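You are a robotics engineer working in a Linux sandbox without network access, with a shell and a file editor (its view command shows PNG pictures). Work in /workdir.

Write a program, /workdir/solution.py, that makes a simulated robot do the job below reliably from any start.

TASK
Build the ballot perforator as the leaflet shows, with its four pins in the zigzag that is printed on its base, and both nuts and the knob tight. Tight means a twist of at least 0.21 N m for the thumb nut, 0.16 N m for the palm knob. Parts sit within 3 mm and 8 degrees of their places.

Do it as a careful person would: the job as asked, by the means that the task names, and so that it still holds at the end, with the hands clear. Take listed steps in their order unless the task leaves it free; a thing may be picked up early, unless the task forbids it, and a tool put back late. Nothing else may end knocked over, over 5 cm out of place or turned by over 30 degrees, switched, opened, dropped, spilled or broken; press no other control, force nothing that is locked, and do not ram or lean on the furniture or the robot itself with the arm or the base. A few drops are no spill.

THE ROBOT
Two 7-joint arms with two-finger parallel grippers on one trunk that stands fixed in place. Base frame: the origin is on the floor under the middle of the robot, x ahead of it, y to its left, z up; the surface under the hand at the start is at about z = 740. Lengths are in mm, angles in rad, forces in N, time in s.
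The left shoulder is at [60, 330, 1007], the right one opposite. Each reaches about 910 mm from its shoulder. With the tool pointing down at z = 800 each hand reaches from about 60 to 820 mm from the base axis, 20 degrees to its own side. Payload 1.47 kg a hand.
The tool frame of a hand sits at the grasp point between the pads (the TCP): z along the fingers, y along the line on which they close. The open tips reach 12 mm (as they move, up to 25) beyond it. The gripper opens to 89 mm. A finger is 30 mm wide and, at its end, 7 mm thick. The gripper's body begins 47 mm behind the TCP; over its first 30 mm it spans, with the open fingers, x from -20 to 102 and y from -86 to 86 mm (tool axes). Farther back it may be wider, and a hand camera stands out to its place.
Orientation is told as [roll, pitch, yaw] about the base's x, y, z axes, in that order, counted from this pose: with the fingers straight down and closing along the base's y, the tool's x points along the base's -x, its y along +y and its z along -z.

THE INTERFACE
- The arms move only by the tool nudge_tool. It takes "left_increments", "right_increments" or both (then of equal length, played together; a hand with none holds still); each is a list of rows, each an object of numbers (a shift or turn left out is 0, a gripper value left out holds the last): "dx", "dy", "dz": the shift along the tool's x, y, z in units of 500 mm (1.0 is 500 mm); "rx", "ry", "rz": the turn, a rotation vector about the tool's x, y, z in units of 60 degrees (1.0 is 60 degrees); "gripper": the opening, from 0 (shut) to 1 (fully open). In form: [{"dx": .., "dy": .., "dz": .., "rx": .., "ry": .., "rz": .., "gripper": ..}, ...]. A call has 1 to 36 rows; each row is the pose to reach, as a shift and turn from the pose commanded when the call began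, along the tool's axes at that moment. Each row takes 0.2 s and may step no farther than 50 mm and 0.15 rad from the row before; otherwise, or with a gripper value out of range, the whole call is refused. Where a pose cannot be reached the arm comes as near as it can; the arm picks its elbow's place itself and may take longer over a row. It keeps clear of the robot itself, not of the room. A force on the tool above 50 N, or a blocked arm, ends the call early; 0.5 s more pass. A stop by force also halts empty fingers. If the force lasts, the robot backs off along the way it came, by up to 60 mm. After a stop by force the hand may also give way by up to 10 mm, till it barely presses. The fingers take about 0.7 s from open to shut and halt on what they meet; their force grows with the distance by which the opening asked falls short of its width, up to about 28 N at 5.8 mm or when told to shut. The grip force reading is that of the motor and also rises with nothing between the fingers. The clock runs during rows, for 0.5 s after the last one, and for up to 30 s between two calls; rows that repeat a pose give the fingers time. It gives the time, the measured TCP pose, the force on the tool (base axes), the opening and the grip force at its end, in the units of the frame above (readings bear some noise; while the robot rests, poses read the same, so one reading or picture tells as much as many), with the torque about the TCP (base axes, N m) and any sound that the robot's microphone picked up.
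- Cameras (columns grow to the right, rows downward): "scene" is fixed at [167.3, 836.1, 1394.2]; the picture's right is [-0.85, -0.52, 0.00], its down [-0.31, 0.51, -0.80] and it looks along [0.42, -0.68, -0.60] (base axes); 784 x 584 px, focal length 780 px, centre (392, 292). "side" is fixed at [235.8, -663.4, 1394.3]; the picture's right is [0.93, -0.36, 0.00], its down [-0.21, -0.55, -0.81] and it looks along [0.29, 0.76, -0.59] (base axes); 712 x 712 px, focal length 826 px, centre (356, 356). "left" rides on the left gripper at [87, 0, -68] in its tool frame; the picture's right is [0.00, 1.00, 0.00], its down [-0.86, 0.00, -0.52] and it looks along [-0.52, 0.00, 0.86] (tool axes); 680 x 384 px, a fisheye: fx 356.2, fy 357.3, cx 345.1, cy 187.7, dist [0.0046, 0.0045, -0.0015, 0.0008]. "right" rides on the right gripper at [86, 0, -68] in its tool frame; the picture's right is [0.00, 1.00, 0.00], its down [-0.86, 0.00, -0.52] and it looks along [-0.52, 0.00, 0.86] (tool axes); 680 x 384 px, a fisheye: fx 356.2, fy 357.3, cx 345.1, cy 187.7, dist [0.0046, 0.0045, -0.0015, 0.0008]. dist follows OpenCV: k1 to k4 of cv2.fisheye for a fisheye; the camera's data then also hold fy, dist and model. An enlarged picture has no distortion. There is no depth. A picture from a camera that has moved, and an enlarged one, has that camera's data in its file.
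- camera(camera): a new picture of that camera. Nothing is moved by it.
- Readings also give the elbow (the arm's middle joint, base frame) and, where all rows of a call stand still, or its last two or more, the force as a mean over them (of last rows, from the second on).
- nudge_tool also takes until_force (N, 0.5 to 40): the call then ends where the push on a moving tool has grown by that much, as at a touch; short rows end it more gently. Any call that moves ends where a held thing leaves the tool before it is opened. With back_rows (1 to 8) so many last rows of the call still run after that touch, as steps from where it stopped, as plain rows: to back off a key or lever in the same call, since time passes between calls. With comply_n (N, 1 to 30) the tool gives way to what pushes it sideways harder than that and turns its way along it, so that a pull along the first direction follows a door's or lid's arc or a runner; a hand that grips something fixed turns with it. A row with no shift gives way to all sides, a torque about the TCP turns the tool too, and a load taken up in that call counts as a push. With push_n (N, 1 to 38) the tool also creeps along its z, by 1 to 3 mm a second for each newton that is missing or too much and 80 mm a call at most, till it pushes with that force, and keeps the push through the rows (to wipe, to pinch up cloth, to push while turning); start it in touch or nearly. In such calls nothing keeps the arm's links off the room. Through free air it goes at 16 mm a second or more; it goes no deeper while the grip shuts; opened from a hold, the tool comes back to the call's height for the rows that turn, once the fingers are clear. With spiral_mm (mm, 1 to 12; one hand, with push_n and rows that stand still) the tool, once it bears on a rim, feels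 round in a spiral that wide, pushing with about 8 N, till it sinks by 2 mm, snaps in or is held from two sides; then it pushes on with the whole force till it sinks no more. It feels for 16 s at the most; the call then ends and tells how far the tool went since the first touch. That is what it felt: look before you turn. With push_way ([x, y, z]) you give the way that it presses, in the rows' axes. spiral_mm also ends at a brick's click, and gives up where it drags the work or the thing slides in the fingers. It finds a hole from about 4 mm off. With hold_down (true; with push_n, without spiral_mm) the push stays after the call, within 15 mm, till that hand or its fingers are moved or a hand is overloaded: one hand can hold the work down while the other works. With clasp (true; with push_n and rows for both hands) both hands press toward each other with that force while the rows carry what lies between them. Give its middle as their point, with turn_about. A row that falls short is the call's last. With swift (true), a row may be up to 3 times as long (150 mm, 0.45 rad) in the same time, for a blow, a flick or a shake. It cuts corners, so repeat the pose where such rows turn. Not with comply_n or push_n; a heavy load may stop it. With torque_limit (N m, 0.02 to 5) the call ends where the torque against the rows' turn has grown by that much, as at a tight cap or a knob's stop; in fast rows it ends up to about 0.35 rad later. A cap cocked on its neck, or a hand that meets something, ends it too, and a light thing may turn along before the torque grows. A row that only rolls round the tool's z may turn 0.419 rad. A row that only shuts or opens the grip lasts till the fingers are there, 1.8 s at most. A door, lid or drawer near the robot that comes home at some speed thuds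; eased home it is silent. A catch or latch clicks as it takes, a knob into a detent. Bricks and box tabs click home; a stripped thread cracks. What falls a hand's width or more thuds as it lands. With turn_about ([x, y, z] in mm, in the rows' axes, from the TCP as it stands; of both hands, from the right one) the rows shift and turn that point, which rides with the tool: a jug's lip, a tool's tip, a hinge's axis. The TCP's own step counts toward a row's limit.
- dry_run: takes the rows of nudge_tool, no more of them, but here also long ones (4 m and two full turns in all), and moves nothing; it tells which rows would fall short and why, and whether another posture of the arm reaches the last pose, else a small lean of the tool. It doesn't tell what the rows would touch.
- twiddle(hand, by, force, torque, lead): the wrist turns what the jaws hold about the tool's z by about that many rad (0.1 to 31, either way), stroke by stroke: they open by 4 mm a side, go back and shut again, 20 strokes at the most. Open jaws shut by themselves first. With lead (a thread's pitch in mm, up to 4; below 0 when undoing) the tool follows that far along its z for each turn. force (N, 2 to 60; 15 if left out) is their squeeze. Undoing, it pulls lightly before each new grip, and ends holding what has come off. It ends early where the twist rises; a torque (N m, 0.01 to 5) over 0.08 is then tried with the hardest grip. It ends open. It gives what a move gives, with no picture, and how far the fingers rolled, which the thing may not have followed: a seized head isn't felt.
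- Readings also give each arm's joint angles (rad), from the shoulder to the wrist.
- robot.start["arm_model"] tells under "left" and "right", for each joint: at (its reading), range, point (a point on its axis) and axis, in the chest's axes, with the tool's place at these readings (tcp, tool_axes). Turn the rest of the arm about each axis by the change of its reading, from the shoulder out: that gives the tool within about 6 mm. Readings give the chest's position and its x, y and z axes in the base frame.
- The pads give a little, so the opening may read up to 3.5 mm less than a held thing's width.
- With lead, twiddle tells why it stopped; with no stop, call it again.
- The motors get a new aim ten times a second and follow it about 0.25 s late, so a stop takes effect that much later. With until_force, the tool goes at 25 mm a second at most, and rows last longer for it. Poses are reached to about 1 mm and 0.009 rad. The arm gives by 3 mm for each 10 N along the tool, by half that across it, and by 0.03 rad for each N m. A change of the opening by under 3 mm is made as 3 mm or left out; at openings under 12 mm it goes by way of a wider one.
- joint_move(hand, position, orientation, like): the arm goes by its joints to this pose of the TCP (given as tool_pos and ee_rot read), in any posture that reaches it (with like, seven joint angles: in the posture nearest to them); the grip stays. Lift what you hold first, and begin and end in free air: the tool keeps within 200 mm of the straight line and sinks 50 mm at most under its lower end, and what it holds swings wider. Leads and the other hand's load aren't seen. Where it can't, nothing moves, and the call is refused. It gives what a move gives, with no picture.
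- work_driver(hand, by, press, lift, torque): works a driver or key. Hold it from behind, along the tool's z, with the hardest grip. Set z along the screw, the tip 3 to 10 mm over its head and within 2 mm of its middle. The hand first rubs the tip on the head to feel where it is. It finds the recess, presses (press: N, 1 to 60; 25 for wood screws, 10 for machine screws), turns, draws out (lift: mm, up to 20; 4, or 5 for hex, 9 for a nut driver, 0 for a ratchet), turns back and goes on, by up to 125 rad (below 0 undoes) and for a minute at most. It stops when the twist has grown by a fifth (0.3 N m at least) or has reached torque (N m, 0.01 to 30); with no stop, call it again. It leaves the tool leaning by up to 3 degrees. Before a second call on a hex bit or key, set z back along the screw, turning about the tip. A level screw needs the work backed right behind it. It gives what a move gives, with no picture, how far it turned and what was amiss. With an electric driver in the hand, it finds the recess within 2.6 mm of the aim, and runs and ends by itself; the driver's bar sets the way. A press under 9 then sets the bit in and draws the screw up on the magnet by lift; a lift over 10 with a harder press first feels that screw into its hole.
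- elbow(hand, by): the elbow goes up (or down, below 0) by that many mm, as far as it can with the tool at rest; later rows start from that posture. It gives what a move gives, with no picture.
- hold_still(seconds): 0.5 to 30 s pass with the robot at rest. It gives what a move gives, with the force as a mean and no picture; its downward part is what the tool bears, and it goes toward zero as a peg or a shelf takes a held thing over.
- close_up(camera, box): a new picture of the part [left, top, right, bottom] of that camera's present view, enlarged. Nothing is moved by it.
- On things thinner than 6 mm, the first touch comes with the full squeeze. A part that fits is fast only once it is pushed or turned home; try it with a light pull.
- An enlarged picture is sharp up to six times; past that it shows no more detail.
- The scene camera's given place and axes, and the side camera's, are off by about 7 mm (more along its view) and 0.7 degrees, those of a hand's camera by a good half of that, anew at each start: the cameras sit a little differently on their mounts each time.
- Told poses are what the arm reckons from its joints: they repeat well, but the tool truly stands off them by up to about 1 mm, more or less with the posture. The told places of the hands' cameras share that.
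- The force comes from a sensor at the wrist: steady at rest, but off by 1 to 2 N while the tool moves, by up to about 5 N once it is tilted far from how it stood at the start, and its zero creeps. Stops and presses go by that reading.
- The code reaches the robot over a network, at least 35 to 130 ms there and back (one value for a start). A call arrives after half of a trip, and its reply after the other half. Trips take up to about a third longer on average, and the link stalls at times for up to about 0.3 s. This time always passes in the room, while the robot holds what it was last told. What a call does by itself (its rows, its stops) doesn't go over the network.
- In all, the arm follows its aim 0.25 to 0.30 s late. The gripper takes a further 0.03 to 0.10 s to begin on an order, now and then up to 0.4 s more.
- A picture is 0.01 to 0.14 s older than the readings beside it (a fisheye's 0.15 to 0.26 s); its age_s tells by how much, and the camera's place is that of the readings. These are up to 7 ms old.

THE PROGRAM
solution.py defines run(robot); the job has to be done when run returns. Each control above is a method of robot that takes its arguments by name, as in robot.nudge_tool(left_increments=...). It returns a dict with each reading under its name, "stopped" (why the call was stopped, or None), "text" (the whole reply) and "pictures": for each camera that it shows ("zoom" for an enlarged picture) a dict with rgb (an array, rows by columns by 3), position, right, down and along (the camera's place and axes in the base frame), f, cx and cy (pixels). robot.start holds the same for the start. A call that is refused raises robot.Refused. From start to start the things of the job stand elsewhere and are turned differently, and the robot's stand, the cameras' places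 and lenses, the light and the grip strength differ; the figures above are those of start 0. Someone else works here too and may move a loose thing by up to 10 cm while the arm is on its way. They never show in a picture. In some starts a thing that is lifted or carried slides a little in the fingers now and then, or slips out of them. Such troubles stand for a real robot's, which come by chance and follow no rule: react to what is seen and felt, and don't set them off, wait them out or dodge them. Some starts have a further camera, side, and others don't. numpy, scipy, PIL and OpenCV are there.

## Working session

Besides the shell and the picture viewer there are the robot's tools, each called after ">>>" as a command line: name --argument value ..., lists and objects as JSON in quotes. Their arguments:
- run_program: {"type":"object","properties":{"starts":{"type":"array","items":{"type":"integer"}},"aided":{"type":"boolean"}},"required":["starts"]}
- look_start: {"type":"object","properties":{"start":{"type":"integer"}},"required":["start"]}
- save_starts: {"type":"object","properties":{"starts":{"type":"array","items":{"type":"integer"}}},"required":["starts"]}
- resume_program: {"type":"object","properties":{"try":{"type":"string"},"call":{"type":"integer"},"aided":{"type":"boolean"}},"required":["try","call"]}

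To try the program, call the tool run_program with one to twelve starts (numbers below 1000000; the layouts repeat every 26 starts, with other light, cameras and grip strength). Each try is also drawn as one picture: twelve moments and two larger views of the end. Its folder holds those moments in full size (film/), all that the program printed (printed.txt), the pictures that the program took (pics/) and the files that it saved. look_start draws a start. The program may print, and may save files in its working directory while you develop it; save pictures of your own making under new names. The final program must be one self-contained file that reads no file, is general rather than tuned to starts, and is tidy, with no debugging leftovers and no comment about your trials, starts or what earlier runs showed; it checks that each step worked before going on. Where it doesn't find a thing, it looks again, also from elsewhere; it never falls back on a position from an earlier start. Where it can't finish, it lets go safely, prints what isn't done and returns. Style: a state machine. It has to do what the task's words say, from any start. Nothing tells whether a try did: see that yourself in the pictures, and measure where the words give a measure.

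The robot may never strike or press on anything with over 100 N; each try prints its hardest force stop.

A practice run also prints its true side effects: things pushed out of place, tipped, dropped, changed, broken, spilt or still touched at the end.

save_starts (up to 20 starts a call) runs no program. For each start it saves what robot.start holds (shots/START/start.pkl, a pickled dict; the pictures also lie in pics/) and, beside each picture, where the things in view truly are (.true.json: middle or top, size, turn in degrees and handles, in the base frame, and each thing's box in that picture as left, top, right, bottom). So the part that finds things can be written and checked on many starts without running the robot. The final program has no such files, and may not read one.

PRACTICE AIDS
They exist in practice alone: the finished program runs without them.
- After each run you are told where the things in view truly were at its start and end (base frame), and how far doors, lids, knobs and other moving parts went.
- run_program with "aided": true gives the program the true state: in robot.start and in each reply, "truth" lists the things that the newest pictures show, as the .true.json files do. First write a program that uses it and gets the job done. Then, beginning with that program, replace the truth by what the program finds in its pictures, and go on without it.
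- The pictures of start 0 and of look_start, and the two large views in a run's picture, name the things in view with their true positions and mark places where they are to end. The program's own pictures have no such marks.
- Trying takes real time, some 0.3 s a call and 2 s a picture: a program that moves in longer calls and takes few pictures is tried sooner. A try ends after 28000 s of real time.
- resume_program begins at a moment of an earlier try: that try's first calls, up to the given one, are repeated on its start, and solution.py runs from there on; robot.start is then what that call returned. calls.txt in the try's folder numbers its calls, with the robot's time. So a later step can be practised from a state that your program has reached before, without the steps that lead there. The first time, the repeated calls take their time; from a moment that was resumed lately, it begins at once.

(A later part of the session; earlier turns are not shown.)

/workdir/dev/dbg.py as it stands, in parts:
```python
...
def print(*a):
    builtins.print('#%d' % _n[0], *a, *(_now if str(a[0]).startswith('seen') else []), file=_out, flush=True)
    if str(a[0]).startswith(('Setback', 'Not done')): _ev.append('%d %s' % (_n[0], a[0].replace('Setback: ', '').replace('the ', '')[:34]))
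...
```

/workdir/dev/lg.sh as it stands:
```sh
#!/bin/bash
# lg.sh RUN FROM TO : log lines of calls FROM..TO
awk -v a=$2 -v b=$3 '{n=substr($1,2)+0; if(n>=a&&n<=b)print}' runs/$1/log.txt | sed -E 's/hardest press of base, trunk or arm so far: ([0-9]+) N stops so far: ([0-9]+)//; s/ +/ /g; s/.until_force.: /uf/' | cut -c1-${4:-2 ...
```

```bash
cd /workdir && wc -l src/*.py && cat dev/build.sh && cat dev/ev.sh
```

```text
    17 src/00_head.py
    85 src/10_geometry.py
    84 src/20_arm.py
   114 src/30_shapes.py
   106 src/35_parts.py
   214 src/40_vision.py
   274 src/45_finding.py
    79 src/50_ground.py
   272 src/55_hand.py
   245 src/60_plan.py
   641 src/70_job.py
  2131 total
#!/bin/bash
# builds dev/lib.py (for offline use) and, with arguments, solution.py = src + the given files
cd /workdir; cat src/*.py > dev/lib.py
if [ "$1" = final ]; then cat src/*.py | grep -v '# DBG$' > solution.py; elif [ -n "$1" ]; then cat src/*.py "$@" > solution.py; fi
#!/bin/bash
# ev.sh RUNPREFIX : events of all starts of a run
for d in /workdir/runs/$1*; do echo "== $(basename $d) $(tail -1 $d/printed.txt)"; grep -E "CHAOS|Setback|MISSING|HUNT|SHOVE|MOVED|TOUCH|REFUSED|Traceback|Error|Not done|passed its limit|left the tool|SNAP|thud|crack" $d/log.txt | sed -E 's/ +/ /g; s/Setback: //; s/the //g; s/joint_move.*nothing moved//; s/ F .*(passed its limit|left tool|thud).*/ \1/; s/\.0,/,/g; s/\.[0-9]+ / /g' | cut -c1-${3:-90} | head -${2:-12} | tr '\n' ';'; echo; done
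```

```bash
cd /workdir && dev/build.sh dev/dbg.py && python -c "import ast;ast.parse(open('solution.py').read());import solution;print('ok')" && rm -rf src_037 && cp -r src src_037 && wc -l solution.py && df -h /workdir | tail -1 && free -m
```

```text
ok
2214 solution.py
/dev/vda        252G  9.2G   72G  12% /
               total        used        free      shared  buff/cache   available
Mem:            3984         416        3123          13         710        3568
Swap:              0           0           0
```

>>> run_program --starts '[21009,21016,22001,22002,22003,22007,22010,22017]' --aided true

```text
start 21009: the program ran to its end; ended at 1394 s after 717 calls; force stops 0; side effects: none; picture: runs/037_start21009/film.png
truly, at the start (base frame, mm): perforator base middle [513.0, 117.0, 792.0], turned 131.0 degrees; die plate middle [418.0, 411.0, 744.0], turned 0.0 degrees; guide plate middle [662.0, 325.0, 754.0], turned 68.0 degrees; pin plate middle [373.0, -50.0, 744.0], turned -13.0 degrees; press plate middle [728.0, -115.0, 750.0], turned -79.0 degrees; marking pin middle [786.0, 374.0, 745.0], turned -161.0 degrees; marking pin middle [565.0, 262.0, 745.0], turned 0.0 degrees; marking pin middle [783.0, 228.0, 745.0], turned -91.0 degrees; marking pin middle [869.0, -110.0, 745.0], turned -110.0 degrees; buffer sleeve middle [657.0, 89.0, 750.0], turned 127.0 degrees; buffer sleeve middle [728.0, 511.0, 750.0], turned 112.0 degrees; thumb nut middle [776.0, -39.0, 747.0], turned -170.0 degrees; thumb nut middle [668.0, -286.0, 747.0], turned -152.0 degrees; palm knob middle [607.0, -209.0, 756.0], turned 132.0 degrees; plate rest middle [595.0, -95.0, 746.0], turned -90.0 degrees; plate rest middle [595.0, 375.0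, 746.0], turned -90.0 degrees
truly, at the end (base frame, mm): perforator base middle [513.0, 117.0, 792.0], turned 131.0 degrees; die plate middle [513.0, 117.0, 764.0], turned -49.0 degrees; guide plate middle [513.0, 116.0, 773.0], turned -49.0 degrees; pin plate middle [512.0, 116.0, 802.0], turned -49.0 degrees; press plate middle [513.0, 116.0, 828.0], turned -49.0 degrees; marking pin middle [494.0, 116.0, 795.0], turned 162.0 degrees; marking pin middle [502.0, 150.0, 795.0], turned -58.0 degrees; marking pin middle [524.0, 83.0, 795.0], turned -48.0 degrees; marking pin middle [530.0, 117.0, 795.0], turned 37.0 degrees; buffer sleeve middle [554.0, 70.0, 788.0], turned 106.0 degrees; buffer sleeve middle [473.0, 164.0, 788.0], turned 161.0 degrees; thumb nut middle [473.0, 164.0, 835.0], turned 3.0 degrees; thumb nut middle [554.0, 69.0, 835.0], turned -107.0 degrees; palm knob middle [513.0, 116.0, 844.0], turned -53.0 degrees
filled 13 real 2253 cpu 123 events 1

start 21016: the program ran to its end; ended at 1682 s after 894 calls; force stops 0; side effects: none; picture: runs/037_start21016/film.png
truly, at the start (base frame, mm): perforator base middle [595.0, 140.0, 792.0], turned -90.0 degrees; die plate middle [529.0, 457.0, 750.0], turned 120.0 degrees; guide plate middle [680.0, 378.0, 755.0], turned -90.0 degrees; pin plate middle [386.0, 115.0, 744.0], turned 74.0 degrees; press plate middle [583.0, -207.0, 756.0], turned -172.0 degrees; marking pin middle [498.0, 112.0, 745.0], turned -176.0 degrees; marking pin middle [742.0, 278.0, 745.0], turned -99.0 degrees; marking pin middle [601.0, 299.0, 745.0], turned -167.0 degrees; marking pin middle [751.0, -169.0, 745.0], turned -159.0 degrees; buffer sleeve middle [674.0, 236.0, 750.0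], turned 163.0 degrees; buffer sleeve middle [561.0, 8.0, 750.0], turned -112.0 degrees; thumb nut middle [832.0, -244.0, 747.0], turned -99.0 degrees; thumb nut middle [761.0, 14.0, 747.0], turned 178.0 degrees; palm knob middle [678.0, -285.0, 756.0], turned 10.0 degrees; plate rest middle [623.0, -106.0, 746.0], turned -82.0 degrees; pin block middle [730.0, 140.0, 755.0], turned -90.0 degrees
truly, at the end (base frame, mm): perforator base middle [595.0, 140.0, 792.0], turned -90.0 degrees; die plate middle [596.0, 140.0, 764.0], turned 90.0 degrees; guide plate middle [595.0, 139.0, 773.0], turned -90.0 degrees; pin plate middle [596.0, 139.0, 802.0], turned 90.0 degrees; press plate middle [596.0, 140.0, 828.0], turned -90.0 degrees; marking pin middle [609.0, 172.0, 795.0], turned -105.0 degrees; marking pin middle [610.0, 128.0, 795.0], turned 175.0 degrees; marking pin middle [582.0, 106.0, 795.0], turned 120.0 degrees; marking pin middle [582.0, 150.0, 795.0], turned 74.0 degrees; buffer sleeve middle [596.0, 201.0, 788.0], turned 163.0 degrees; buffer sleeve middle [596.0, 78.0, 788.0], turned -96.0 degrees; thumb nut middle [595.0, 78.0, 835.0], turned -113.0 degrees; thumb nut middle [595.0, 202.0, 834.0], turned 80.0 degrees; palm knob middle [595.0, 141.0, 844.0], turned 39.0 degrees
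filled 13 real 3085 cpu 194 events 2

start 22001: the program ran to its end; ended at 1860 s after 1015 calls; force stops 0; side effects: none; picture: runs/037_start22001/film.png
truly, at the start (base frame, mm): perforator base middle [549.0, 261.0, 792.0], turned 170.0 degrees; die plate middle [524.0, 476.0, 756.0], turned -94.0 degrees; guide plate middle [631.0, 473.0, 757.0], turned 97.0 degrees; pin plate middle [470.0, 6.0, 752.0], turned 45.0 degrees; press plate middle [704.0, -134.0, 758.0], turned 134.0 degrees; marking pin middle [797.0, 38.0, 745.0], turned 83.0 degrees; marking pin middle [400.0, 238.0, 745.0], turned 100.0 degrees; marking pin middle [718.0, -13.0, 745.0], turned -37.0 degrees; marking pin middle [602.0, -179.0, 745.0], turned 169.0 degrees; buffer sleeve middle [337.0, 327.0, 750.0], turned -82.0 degrees; buffer sleeve middle [782.0, 235.0, 750.0], turned 113.0 degrees; thumb nut middle [440.0, 160.0, 747.0], turned 66.0 degrees; thumb nut middle [796.0, -12.0, 747.0], turned 19.0 degrees; palm knob middle [667.0, 103.0, 756.0], turned -96.0 degrees; plate rest middle [569.0, 473.0, 746.0], turned -94.0 degrees; circuit board middle [620.0, -714.0, 760.0], turned -90.0 degrees
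truly, at the end (base frame, mm): perforator base middle [549.0, 261.0, 792.0], turned 170.0 degrees; die plate middle [548.0, 261.0, 764.0], turned 170.0 degrees; guide plate middle [548.0, 261.0, 773.0], turned -10.0 degrees; pin plate middle [549.0, 261.0, 802.0], turned 170.0 degrees; press plate middle [549.0, 261.0, 828.0], turned 169.0 degrees; marking pin middle [562.0, 273.0, 795.0], turned 0.0 degrees; marking pin middle [579.0, 241.0, 795.0], turned 161.0 degrees; marking pin middle [519.0, 280.0, 795.0], turned 31.0 degrees; marking pin middle [535.0, 250.0, 795.0], turned -175.0 degrees; buffer sleeve middle [488.0, 271.0, 788.0], turned -160.0 degrees; buffer sleeve middle [609.0, 250.0, 788.0], turned 120.0 degrees; thumb nut middle [610.0, 250.0, 835.0], turned -31.0 degrees; thumb nut middle [487.0, 271.0, 834.0], turned -115.0 degrees; palm knob middle [549.0, 260.0, 844.0], turned -112.0 degrees; plate rest middle [569.0, 473.0, 746.0], turned -94.0 degrees
filled 13 real 3350 cpu 144 events 3

start 22002: the program ran to its end; ended at 1962 s after 999 calls; force stops 0; side effects: none; picture: runs/037_start22002/film.png
truly, at the start (base frame, mm): perforator base middle [419.0, 132.0, 792.0], turned -15.0 degrees; die plate middle [476.0, 472.0, 751.0], turned -45.0 degrees; guide plate middle [668.0, 327.0, 754.0], turned -121.0 degrees; pin plate middle [422.0, -151.0, 744.0], turned -31.0 degrees; press plate middle [617.0, -87.0, 759.0], turned 100.0 degrees; marking pin middle [622.0, 83.0, 745.0], turned 172.0 degrees; marking pin middle [682.0, -227.0, 745.0], turned 116.0 degrees; marking pin middle [794.0, 470.0, 745.0], turned -123.0 degrees; marking pin middle [666.0, 140.0, 745.0], turned 7.0 degrees; buffer sleeve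 middle [569.0, 123.0, 750.0], turned 179.0 degrees; buffer sleeve middle [459.0, 241.0, 750.0], turned -3.0 degrees; thumb nut middle [830.0, -224.0, 747.0], turned -94.0 degrees; thumb nut middle [582.0, 212.0, 747.0], turned -58.0 degrees; palm knob middle [706.0, -42.0, 756.0], turned 23.0 degrees; plate rest middle [560.0, -92.0, 746.0], turned -117.0 degrees; plate rest middle [595.0, 375.0, 746.0], turned -90.0 degrees
truly, at the end (base frame, mm): perforator base middle [419.0, 132.0, 792.0], turned -15.0 degrees; die plate middle [420.0, 132.0, 764.0], turned 165.0 degrees; guide plate middle [419.0, 132.0, 773.0], turned 165.0 degrees; pin plate middle [419.0, 131.0, 802.0], turned -15.0 degrees; press plate middle [419.0, 131.0, 828.0], turned 165.0 degrees; marking pin middle [404.0, 121.0, 795.0], turned 156.0 degrees; marking pin middle [391.0, 153.0, 795.0], turned -47.0 degrees; marking pin middle [433.0, 142.0, 795.0], turned -67.0 degrees; marking pin middle [447.0, 110.0, 795.0], turned 165.0 degrees; buffer sleeve middle [479.0, 116.0, 788.0], turned 149.0 degrees; buffer sleeve middle [359.0, 148.0, 788.0], turned -3.0 degrees; thumb nut middle [359.0, 148.0, 834.0], turned -109.0 degrees; thumb nut middle [479.0, 116.0, 835.0], turned -89.0 degrees; palm knob middle [419.0, 132.0, 844.0], turned -10.0 degrees
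filled 13 real 3137 cpu 228 events 4

start 22003: the program ran to its end; ended at 1612 s after 836 calls; force stops 0; side effects: none; picture: runs/037_start22003/film.png
truly, at the start (base frame, mm): perforator base middle [616.0, 168.0, 792.0], turned -93.0 degrees; die plate middle [402.0, 346.0, 744.0], turned -60.0 degrees; guide plate middle [702.0, 408.0, 757.0], turned -79.0 degrees; pin plate middle [790.0, -138.0, 744.0], turned 2.0 degrees; press plate middle [597.0, -150.0, 762.0], turned 37.0 degrees; marking pin middle [437.0, 108.0, 745.0], turned 28.0 degrees; marking pin middle [781.0, 212.0, 745.0], turned 174.0 degrees; marking pin middle [611.0, 41.0, 745.0], turned -88.0 degrees; marking pin middle [518.0, 50.0, 745.0], turned -164.0 degrees; buffer sleeve middle [515.0, 146.0, 750.0], turned -45.0 degrees; buffer sleeve middle [770.0, 298.0, 750.0], turned -1.0 degrees; thumb nut middle [395.0, 174.0, 747.0], turned -124.0 degrees; thumb nut middle [653.0, -211.0, 747.0], turned 19.0 degrees; palm knob middle [700.0, -290.0, 756.0], turned 63.0 degrees; pin block middle [730.0, 140.0, 755.0], turned -90.0 degrees; plate rest middle [658.0, 400.0, 746.0], turned -79.0 degrees
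truly, at the end (base frame, mm): perforator base middle [616.0, 168.0, 792.0], turned -93.0 degrees; die plate middle [615.0, 168.0, 764.0], turned -93.0 degrees; guide plate middle [616.0, 168.0, 773.0], turned -93.0 degrees; pin plate middle [616.0, 169.0, 802.0], turned 88.0 degrees; press plate middle [615.0, 168.0, 828.0], turned 87.0 degrees; marking pin middle [602.0, 180.0, 795.0], turned 74.0 degrees; marking pin middle [629.0, 157.0, 795.0], turned 158.0 degrees; marking pin middle [631.0, 201.0, 795.0], turned -174.0 degrees; marking pin middle [600.0, 136.0, 795.0], turned 64.0 degrees; buffer sleeve middle [613.0, 106.0, 788.0], turned -34.0 degrees; buffer sleeve middle [619.0, 230.0, 788.0], turned -18.0 degrees; thumb nut middle [619.0, 230.0, 834.0], turned -165.0 degrees; thumb nut middle [612.0, 106.0, 835.0], turned -66.0 degrees; palm knob middle [615.0, 168.0, 844.0], turned -46.0 degrees
filled 13 real 2710 cpu 171 events 2

start 22007: the program ran to its end; ended at 1373 s after 714 calls; force stops 0; side effects: none; picture: runs/037_start22007/film.png
truly, at the start (base frame, mm): perforator base middle [495.0, 205.0, 792.0], turned -85.0 degrees; die plate middle [610.0, 568.0, 756.0], turned 46.0 degrees; guide plate middle [535.0, 408.0, 752.0], turned -14.0 degrees; pin plate middle [725.0, -214.0, 744.0], turned -16.0 degrees; press plate middle [461.0, 6.0, 750.0], turned -12.0 degrees; marking pin middle [653.0, 96.0, 745.0], turned 66.0 degrees; marking pin middle [603.0, 250.0, 745.0], turned -2.0 degrees; marking pin middle [591.0, 131.0, 745.0], turned 27.0 degrees; marking pin middle [755.0, 465.0, 745.0], turned 121.0 degrees; buffer sleeve middle [668.0, 212.0, 750.0], turned 62.0 degrees; buffer sleeve middle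 [749.0, 406.0, 750.0], turned 15.0 degrees; thumb nut middle [703.0, -13.0, 747.0], turned 59.0 degrees; thumb nut middle [811.0, -58.0, 747.0], turned -29.0 degrees; palm knob middle [779.0, 46.0, 756.0], turned -68.0 degrees; plate rest middle [588.0, -28.0, 746.0], turned -93.0 degrees
truly, at the end (base frame, mm): perforator base middle [496.0, 205.0, 792.0], turned -85.0 degrees; die plate middle [496.0, 205.0, 764.0], turned -85.0 degrees; guide plate middle [496.0, 204.0, 773.0], turned -85.0 degrees; pin plate middle [496.0, 205.0, 802.0], turned 95.0 degrees; press plate middle [496.0, 204.0, 828.0], turned 95.0 degrees; marking pin middle [507.0, 239.0, 795.0], turned -39.0 degrees; marking pin middle [481.0, 214.0, 795.0], turned -46.0 degrees; marking pin middle [511.0, 195.0, 795.0], turned 170.0 degrees; marking pin middle [485.0, 171.0, 795.0], turned 141.0 degrees; buffer sleeve middle [501.0, 143.0, 788.0], turned 67.0 degrees; buffer sleeve middle [490.0, 267.0, 788.0], turned 5.0 degrees; thumb nut middle [501.0, 143.0, 835.0], turned -127.0 degrees; thumb nut middle [490.0, 266.0, 834.0], turned -84.0 degrees; palm knob middle [495.0, 204.0, 844.0], turned 102.0 degrees
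filled 13 real 2373 cpu 120 events 0

start 22010: the program ran to its end; ended at 1336 s after 665 calls; force stops 0; side effects: none; picture: runs/037_start22010/film.png
truly, at the start (base frame, mm): perforator base middle [470.0, 132.0, 792.0], turned -172.0 degrees; die plate middle [446.0, 272.0, 744.0], turned 4.0 degrees; guide plate middle [603.0, 448.0, 756.0], turned 118.0 degrees; pin plate middle [436.0, -60.0, 744.0], turned 55.0 degrees; press plate middle [603.0, -190.0, 762.0], turned -61.0 degrees; marking pin middle [645.0, 36.0, 745.0], turned 62.0 degrees; marking pin middle [638.0, -24.0, 745.0], turned -57.0 degrees; marking pin middle [756.0, -66.0, 745.0], turned -49.0 degrees; marking pin middle [733.0, 398.0, 745.0], turned -53.0 degrees; buffer sleeve middle [644.0, 238.0, 750.0], turned 163.0 degrees; buffer sleeve middle [624.0, 148.0, 750.0], turned 86.0 degrees; thumb nut middle [716.0, -135.0, 747.0], turned 14.0 degrees; thumb nut middle [807.0, -211.0, 747.0], turned -20.0 degrees; palm knob middle [733.0, -267.0, 756.0], turned 85.0 degrees; plate rest middle [588.0, -136.0, 746.0], turned -85.0 degrees; plate rest middle [532.0, 414.0, 746.0], turned -62.0 degrees
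truly, at the end (base frame, mm): perforator base middle [470.0, 132.0, 792.0], turned -172.0 degrees; die plate middle [469.0, 132.0, 764.0], turned 8.0 degrees; guide plate middle [470.0, 132.0, 773.0], turned 8.0 degrees; pin plate middle [470.0, 131.0, 802.0], turned 8.0 degrees; press plate middle [471.0, 132.0, 828.0], turned 8.0 degrees; marking pin middle [461.0, 116.0, 795.0], turned -176.0 degrees; marking pin middle [435.0, 140.0, 795.0], turned -19.0 degrees; marking pin middle [504.0, 122.0, 795.0], turned -157.0 degrees; marking pin middle [479.0, 147.0, 795.0], turned -45.0 degrees; buffer sleeve middle [408.0, 123.0, 788.0], turned 158.0 degrees; buffer sleeve middle [531.0, 140.0, 788.0], turned 78.0 degrees; thumb nut middle [409.0, 123.0, 835.0], turned 176.0 degrees; thumb nut middle [531.0, 140.0, 834.0], turned -48.0 degrees; palm knob middle [471.0, 132.0, 844.0], turned -87.0 degrees; plate rest middle [531.0, 413.0, 746.0], turned -62.0 degrees
filled 13 real 2393 cpu 105 events 0

start 22017: the program ran to its end; ended at 1696 s after 867 calls; force stops 0; side effects: none; picture: runs/037_start22017/film.png
truly, at the start (base frame, mm): perforator base middle [595.0, 100.0, 792.0], turned -90.0 degrees; die plate middle [609.0, 461.0, 756.0], turned -136.0 degrees; guide plate middle [389.0, 409.0, 745.0], turned -92.0 degrees; pin plate middle [509.0, -118.0, 751.0], turned -74.0 degrees; press plate middle [640.0, -104.0, 762.0], turned -88.0 degrees; marking pin middle [420.0, 121.0, 745.0], turned 65.0 degrees; marking pin middle [773.0, 394.0, 745.0], turned -4.0 degrees; marking pin middle [452.0, 46.0, 745.0], turned -174.0 degrees; marking pin middle [770.0, 13.0, 745.0], turned -131.0 degrees; buffer sleeve middle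 [578.0, 268.0, 750.0], turned 10.0 degrees; buffer sleeve middle [653.0, 225.0, 750.0], turned 159.0 degrees; thumb nut middle [737.0, -120.0, 747.0], turned 159.0 degrees; thumb nut middle [712.0, -35.0, 747.0], turned -178.0 degrees; palm knob middle [824.0, -180.0, 756.0], turned -45.0 degrees; plate rest middle [595.0, -106.0, 746.0], turned -88.0 degrees; plate rest middle [602.0, 391.0, 746.0], turned -71.0 degrees
truly, at the end (base frame, mm): perforator base middle [595.0, 100.0, 792.0], turned -90.0 degrees; die plate middle [594.0, 101.0, 764.0], turned -90.0 degrees; guide plate middle [595.0, 100.0, 773.0], turned -90.0 degrees; pin plate middle [594.0, 100.0, 802.0], turned -90.0 degrees; press plate middle [594.0, 100.0, 828.0], turned -90.0 degrees; marking pin middle [581.0, 67.0, 795.0], turned 78.0 degrees; marking pin middle [608.0, 89.0, 795.0], turned 167.0 degrees; marking pin middle [580.0, 111.0, 795.0], turned 66.0 degrees; marking pin middle [608.0, 133.0, 795.0], turned 100.0 degrees; buffer sleeve middle [594.0, 38.0, 788.0], turned -18.0 degrees; buffer sleeve middle [594.0, 162.0, 788.0], turned 148.0 degrees; thumb nut middle [594.0, 162.0, 834.0], turned -160.0 degrees; thumb nut middle [595.0, 38.0, 835.0], turned 83.0 degrees; palm knob middle [594.0, 100.0, 844.0], turned 120.0 degrees
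filled 13 real 2611 cpu 195 events 3
```

```bash
cd /workdir && dev/ev.sh 037 14 90
```

```text
== 037_start21009 filled 13 real 2253 cpu 123 events 1
#146 l joint p 557 226 936 left tool;#147 buffer sleeve has slipped.;#153 MOVED buffer sleeve [579, 207, 750.0] -105.0;#213 HUNT buffer sleeve 0 [579 206 749.52] tilt 0;#343 MOVED marking pin [410, 0, 745.0] -10.0;#381 REFUSED  [ 0 0 -0 1 -0 1 -1.25] from [0.504, 0.937, -0.223, 1.112, -0.969, 0.562, 1.4;#516 MOVED thumb nut [391, 39, 747.0] 110.0;
== 037_start21016 filled 13 real 3085 cpu 194 events 2
#66 l nudge 10 p 496 141 900 left tool;#67 die plate has slipped.;#72 MOVED die plate [474, 155, 744.0] 82.0;#72 MOVED marking pin [518, 56, 745.0] -121.0;#131 HUNT die plate 0 [474 155 744.19] tilt 0;#143 HUNT marking pin 0 [517 56 744.57] tilt 83;#278 MOVED pin plate [354, 170, 744.0] 75.0;#278 pin plate is not where it was.;#329 HUNT pin plate 0 [353 169 744.17] tilt 0;#469 MOVED marking pin [450, 60, 745.0] -116.0;#545 MOVED thumb nut [450, 60, 747.0] 61.0;
== 037_start22001 filled 13 real 3350 cpu 144 events 3
#203 r joint p 613 36 902 left tool;#204 marking pin has slipped.;#211 MOVED marking pin [612, 143, 745.0] 17.0;#267 HUNT marking pin 0 [612 143 745.03] tilt 84;#347 MOVED marking pin [411, 40, 745.0] 89.0;#576 MOVED thumb nut [431, 79, 747.0] 159.0;#789 palm knob does not go in.;#868 palm knob does not go in.;#881 MOVED palm knob [429, 105, 756.0] 4.0;#889 HUNT palm knob 0 [428 105 756.29] tilt 2;
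== 037_start22002 filled 13 real 3137 cpu 228 events 4
#186 l nudge 3 p 421 -150 798 left tool;#187 pin plate has slipped.;#240 HUNT pin plate 0 [ 420 -151 743.68] tilt 0;#253 l joint p 399 24 926 left tool;#254 pin plate has slipped.;#259 MOVED pin plate [395, 35, 744.0] -14.0;#312 HUNT pin plate 0 [394 34 743.91] tilt 0;#411 l nudge 4 p 739 473 916 left tool;#412 marking pin has slipped.;#418 MOVED marking pin [776, 458, 745.0] -126.0;#473 HUNT marking pin 0 [775 458 744.38] tilt 84;#524 MOVED marking pin [408, -18, 745.0] 149.0;#532 HUNT marking pin 0 [407 -18 745.05] tilt 83;#677 r joint p 701 -107 925 left tool;
== 037_start22003 filled 13 real 2710 cpu 171 events 2
#96 l nudge 3 p 702 408 911 left tool;#97 guide plate has slipped.;#156 HUNT guide plate 0 [700 407 757.02] tilt 0;#344 REFUSED  [ 0 0 0. 1 0 0 -1 ] from [0.665, 0.367, 0.129, 1.641, 1.436, -0.312, -1.199];#372 l nudge 4 p 781 238 924 left tool;#373 marking pin has slipped.;#377 MOVED marking pin [780, 204, 745.0] 177.0;#433 HUNT marking pin 0 [780 203 745 ] tilt 83;#753 MOVED palm knob [450, 62, 756.0] 103.0;
== 037_start22007 filled 13 real 2373 cpu 120 events 0
#274 MOVED marking pin [407, -117, 745.0] 105.0;#282 HUNT marking pin 0 [ 405 -117 745.34] tilt 83;#473 MOVED thumb nut [410, 20, 747.0] -129.0;#639 MOVED palm knob [412, 1, 756.0] 152.0;
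== 037_start22010 filled 13 real 2393 cpu 105 events 0
#434 MOVED thumb nut [431, -21, 747.0] 119.0;
== 037_start22017 filled 13 real 2611 cpu 195 events 3
#65 l nudge 3 p 608 460 910 left tool;#66 die plate has slipped.;#130 HUNT die plate 0 [610 462 755.91] tilt 0;#191 grip has missed buffer sleeve.;#195 MOVED buffer sleeve [684, 145, 750.0] 163.0;#241 HUNT buffer sleeve 0 [683 144 750.05] tilt 0;#434 REFUSED  [ 0 0 -0. 2 1 -0 -0.55] from [0.667, 0.757, -0.148, 1.438, 0.829, 0.087, 1.1;#491 thumb nut has slipped.;#497 MOVED thumb nut [757, -132, 747.0] 165.0;#542 HUNT thumb nut 0 [ 757 -132 747.04] tilt 1;#637 MOVED thumb nut [450, 60, 747.0] -174.0;#783 MOVED palm knob [430, 60, 756.0] 114.0;
```

```bash
cd /workdir && dev/build.sh final && cp solution.py final_038.py && wc -l solution.py && awk 'length>130' solution.py | wc -l && grep -n "DBG\|print(\|open(\|truth" solution.py; python -m pyflakes solution.py 2>&1 | head; python - <<'E'
import ast,re
s=open('/workdir/solution.py').read()
t=ast.parse(s)
names=[n.name for n in ast.walk(t) if isinstance(n,(ast.FunctionDef,ast.ClassDef))]
for n in t.body:
    if isinstance(n,ast.Assign):
        for x in ast.walk(n.targets[0]):
            if isinstance(x,ast.Name): names.append(x.id)
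print([n for n in set(names) if len(re.findall(r'\b'+n+r'\b',s))<2])
E
```

```text
2119 solution.py
0
1549:                print(f"Setback: {setback}.")
2085:            print(f"Fitted: {seat.kind.name}.")
2109:                print(f"Setback: {setback}.")
2113:            print(f"Not done: {', '.join(undone) or 'nothing is fitted'}.")
2115:            print("The perforator is built, with both nuts and the knob tight.")
python3.13: No module named pyflakes
['__post_init__']
```

```bash
cd /workdir && bash dev/lg.sh 037_start22001 740 800 170 | grep -v POSTURE | head -110
```

```text
#740 l nudge 1 p 667.7 102.8 815.1 F -0.1 0.3 0.5 w 50.0 0.0
#741 l nudge 8 {uf6} p 667.5 103.0 778.2 F -0.1 0.5 0.9 w 50.0 0.0
#742 l nudge 4 {uf4} p 667.6 103.0 773.7 F -0.2 0.2 1.1 w 50.0 0.0
#743 l nudge 1 p 667.8 102.9 774.1 F -0.2 0.4 1.2 w 37.4 27.9
#744 l nudge 3 p 667.4 103.4 809.0 F 0.2 0.4 0.2 w 37.4 28.4
#744 inspect
#745 fit palm knob q 0.81 [0.02 0.12 0.58] [ 0.1 -1.22 0. ]
#745 align
#746 l nudge 4 p 667.2 102.6 929.4 F 0.2 0.0 1.1 w 36.3 27.9
#747 l joint p 548.3 260.7 922.5 F 0.0 0.1 0.5 q 0.218 0.14 -0.077 2.0 0.0 1.025 2.588 w 36.3 27.5
#748 l nudge 1 p 549.0 260.6 903.1 F -0.3 -0.2 1.0 w 36.3 27.8
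#749 fit press plate q 0.85 [ 0.05 -0.28 -0.89] [ 0.05 -0.03 -0.53]
#750 l nudge 1 p 548.7 260.4 887.0 F 0.0 0.3 0.6 w 36.3 28.3
#751 fit palm knob q 0.52 [ 0.51 -0.91 0.6 ] [ 0.07 -0.46 0. ]
#751 fit palm knob q 0.65 [ -3.54 -0.74 -10.25] [ 0.14 -1.51 0.01]
#751 insert
#752 l nudge 11 {uf6} p 546.6 263.3 863.0 F -0.4 -0.2 0.2 w 36.3 27.6
#753 l nudge 7 p 547.4 263.2 861.2 F 0.0 -0.1 3.6 w 36.3 28.0
#754 l nudge 4 p 547.4 263.3 861.2 F 0.2 0.0 3.8 w 36.3 28.2
#755 l nudge 4 p 547.3 263.1 861.2 F 0.6 0.8 3.9 w 36.3 28.2
#756 l nudge 4 p 547.3 263.0 861.2 F 0.2 0.8 4.0 w 36.3 27.8
#757 l nudge 4 p 547.6 262.8 861.2 F -0.8 1.1 4.4 w 36.3 27.3
#758 l nudge 4 p 547.6 262.7 861.4 F -1.1 1.3 4.6 w 36.3 28.1
#759 l nudge 4 p 548.0 262.7 861.3 F -1.4 0.2 4.5 w 36.3 27.6
#760 l nudge 4 p 548.0 262.8 861.3 F -0.2 -0.1 4.1 w 36.3 28.1
#761 l nudge 4 p 548.0 263.1 861.3 F -0.2 -1.0 4.0 w 36.3 27.5
#762 l nudge 4 p 547.5 263.2 861.0 F 1.0 -0.2 3.6 w 36.3 27.8
#763 l nudge 4 p 547.4 263.2 861.0 F 0.6 -0.2 3.6 w 36.3 27.6
#764 l nudge 4 p 546.7 263.3 861.4 F 1.1 0.9 3.9 w 36.3 27.6
#765 l nudge 4 p 546.6 263.2 861.4 F 0.5 0.9 3.9 w 36.3 27.6
#766 l nudge 4 p 546.8 262.9 861.4 F -1.0 1.4 4.4 w 36.3 28.0
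#767 l nudge 4 p 547.1 262.6 861.1 F -0.8 1.4 4.3 w 36.3 27.9
#768 l nudge 4 p 548.1 262.0 861.2 F -0.8 1.2 4.1 w 36.3 27.8
#769 l nudge 4 p 549.0 262.3 861.0 F 0.1 0.0 3.8 w 36.3 27.7
#770 l nudge 4 p 549.1 262.6 861.0 F -0.6 -1.0 4.0 w 36.3 28.1
#771 l nudge 4 p 548.5 263.3 861.0 F 0.3 -0.7 3.8 w 36.3 27.3
#772 l nudge 4 p 547.9 263.7 861.1 F 1.0 -0.3 3.9 w 36.3 28.5
#773 l nudge 4 p 547.3 264.1 861.2 F 1.1 -0.2 3.8 w 36.3 27.8
#774 l nudge 4 p 546.3 264.0 861.3 F 1.2 0.7 3.8 w 36.3 27.9
#775 l nudge 4 p 546.0 263.6 861.4 F 0.7 1.8 4.3 w 36.3 27.8
#776 l nudge 4 p 546.0 263.3 861.2 F 0.6 1.6 4.3 w 36.3 28.1
#777 l nudge 4 p 546.3 262.6 861.2 F -0.3 2.0 4.7 w 36.3 28.6
#778 l nudge 4 p 547.5 261.8 861.2 F -0.9 1.3 6.1 w 36.3 27.4
#779 l nudge 4 p 547.7 261.7 861.2 F -0.5 1.2 6.0 w 36.3 28.1
#780 l nudge 4 p 548.0 261.7 861.2 F -1.0 0.7 4.7 w 36.3 27.8
#781 l nudge 4 p 548.7 262.1 861.1 F -0.9 -0.2 4.4 w 36.3 28.1
#782 l nudge 4 p 549.8 262.4 860.4 F 1.7 -1.0 3.5 w 36.3 28.1
#783 l nudge 4 p 549.6 262.9 860.7 F 3.0 -2.0 3.4 w 36.3 27.9
#784 l nudge 4 p 549.4 263.2 860.7 F 2.8 -2.5 4.5 w 36.3 28.2
#785 l nudge 4 p 549.1 263.4 860.9 F 4.4 -2.7 3.9 w 36.3 27.5
#786 l nudge 4 p 547.2 265.2 861.0 F 1.5 -0.4 5.0 w 36.3 28.1
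#787 l nudge 4 p 546.4 265.5 860.9 F 1.8 0.4 5.3 w 36.3 27.6
#788 l nudge 4 p 546.2 265.5 860.9 F 1.4 0.6 5.6 w 36.3 28.6
#789 l nudge 4 p 545.1 264.5 876.8 F -0.2 0.1 0.3 w 36.3 28.4
#789 Setback: the palm knob does not go in.
#789 recover
#789 inspect
#790 fit palm knob q 0.62 [-0.01 -0.91 -0.16] [0.08 0.28 0. ]
#790 align
#791 l nudge 1 p 546.4 263.1 891.6 F -0.3 0.2 0.2 w 36.3 27.7
#792 fit press plate q 0.85 [-0.08 0.05 0.04] [ 0.03 -0.03 -0.07]
#793 l nudge 1 p 546.5 263.0 876.7 F -0.7 0.7 -0.1 w 36.3 28.2
#794 fit palm knob q 0.63 [-1.03 -1.72 -1.71] [0.14 0.16 0.01]
#794 insert
#795 l nudge 8 {uf6} p 546.3 264.5 862.0 F -0.3 -0.2 0.6 w 36.3 28.2
#796 l nudge 1 p 546.3 264.4 862.0 F -0.4 0.0 0.4 w 36.3 27.9
#797 l nudge 7 p 546.7 264.6 858.9 F 0.1 0.2 3.2 w 36.3 27.8
#798 l nudge 2 p 545.0 264.9 862.1 F -0.5 0.1 0.4 w 36.3 28.1
#799 l nudge 7 p 545.5 265.0 859.0 F 0.2 -0.3 2.9 w 36.3 28.0
#800 l nudge 2 p 545.5 264.7 861.7 F -0.1 -0.1 0.3 w 36.3 28.0
```

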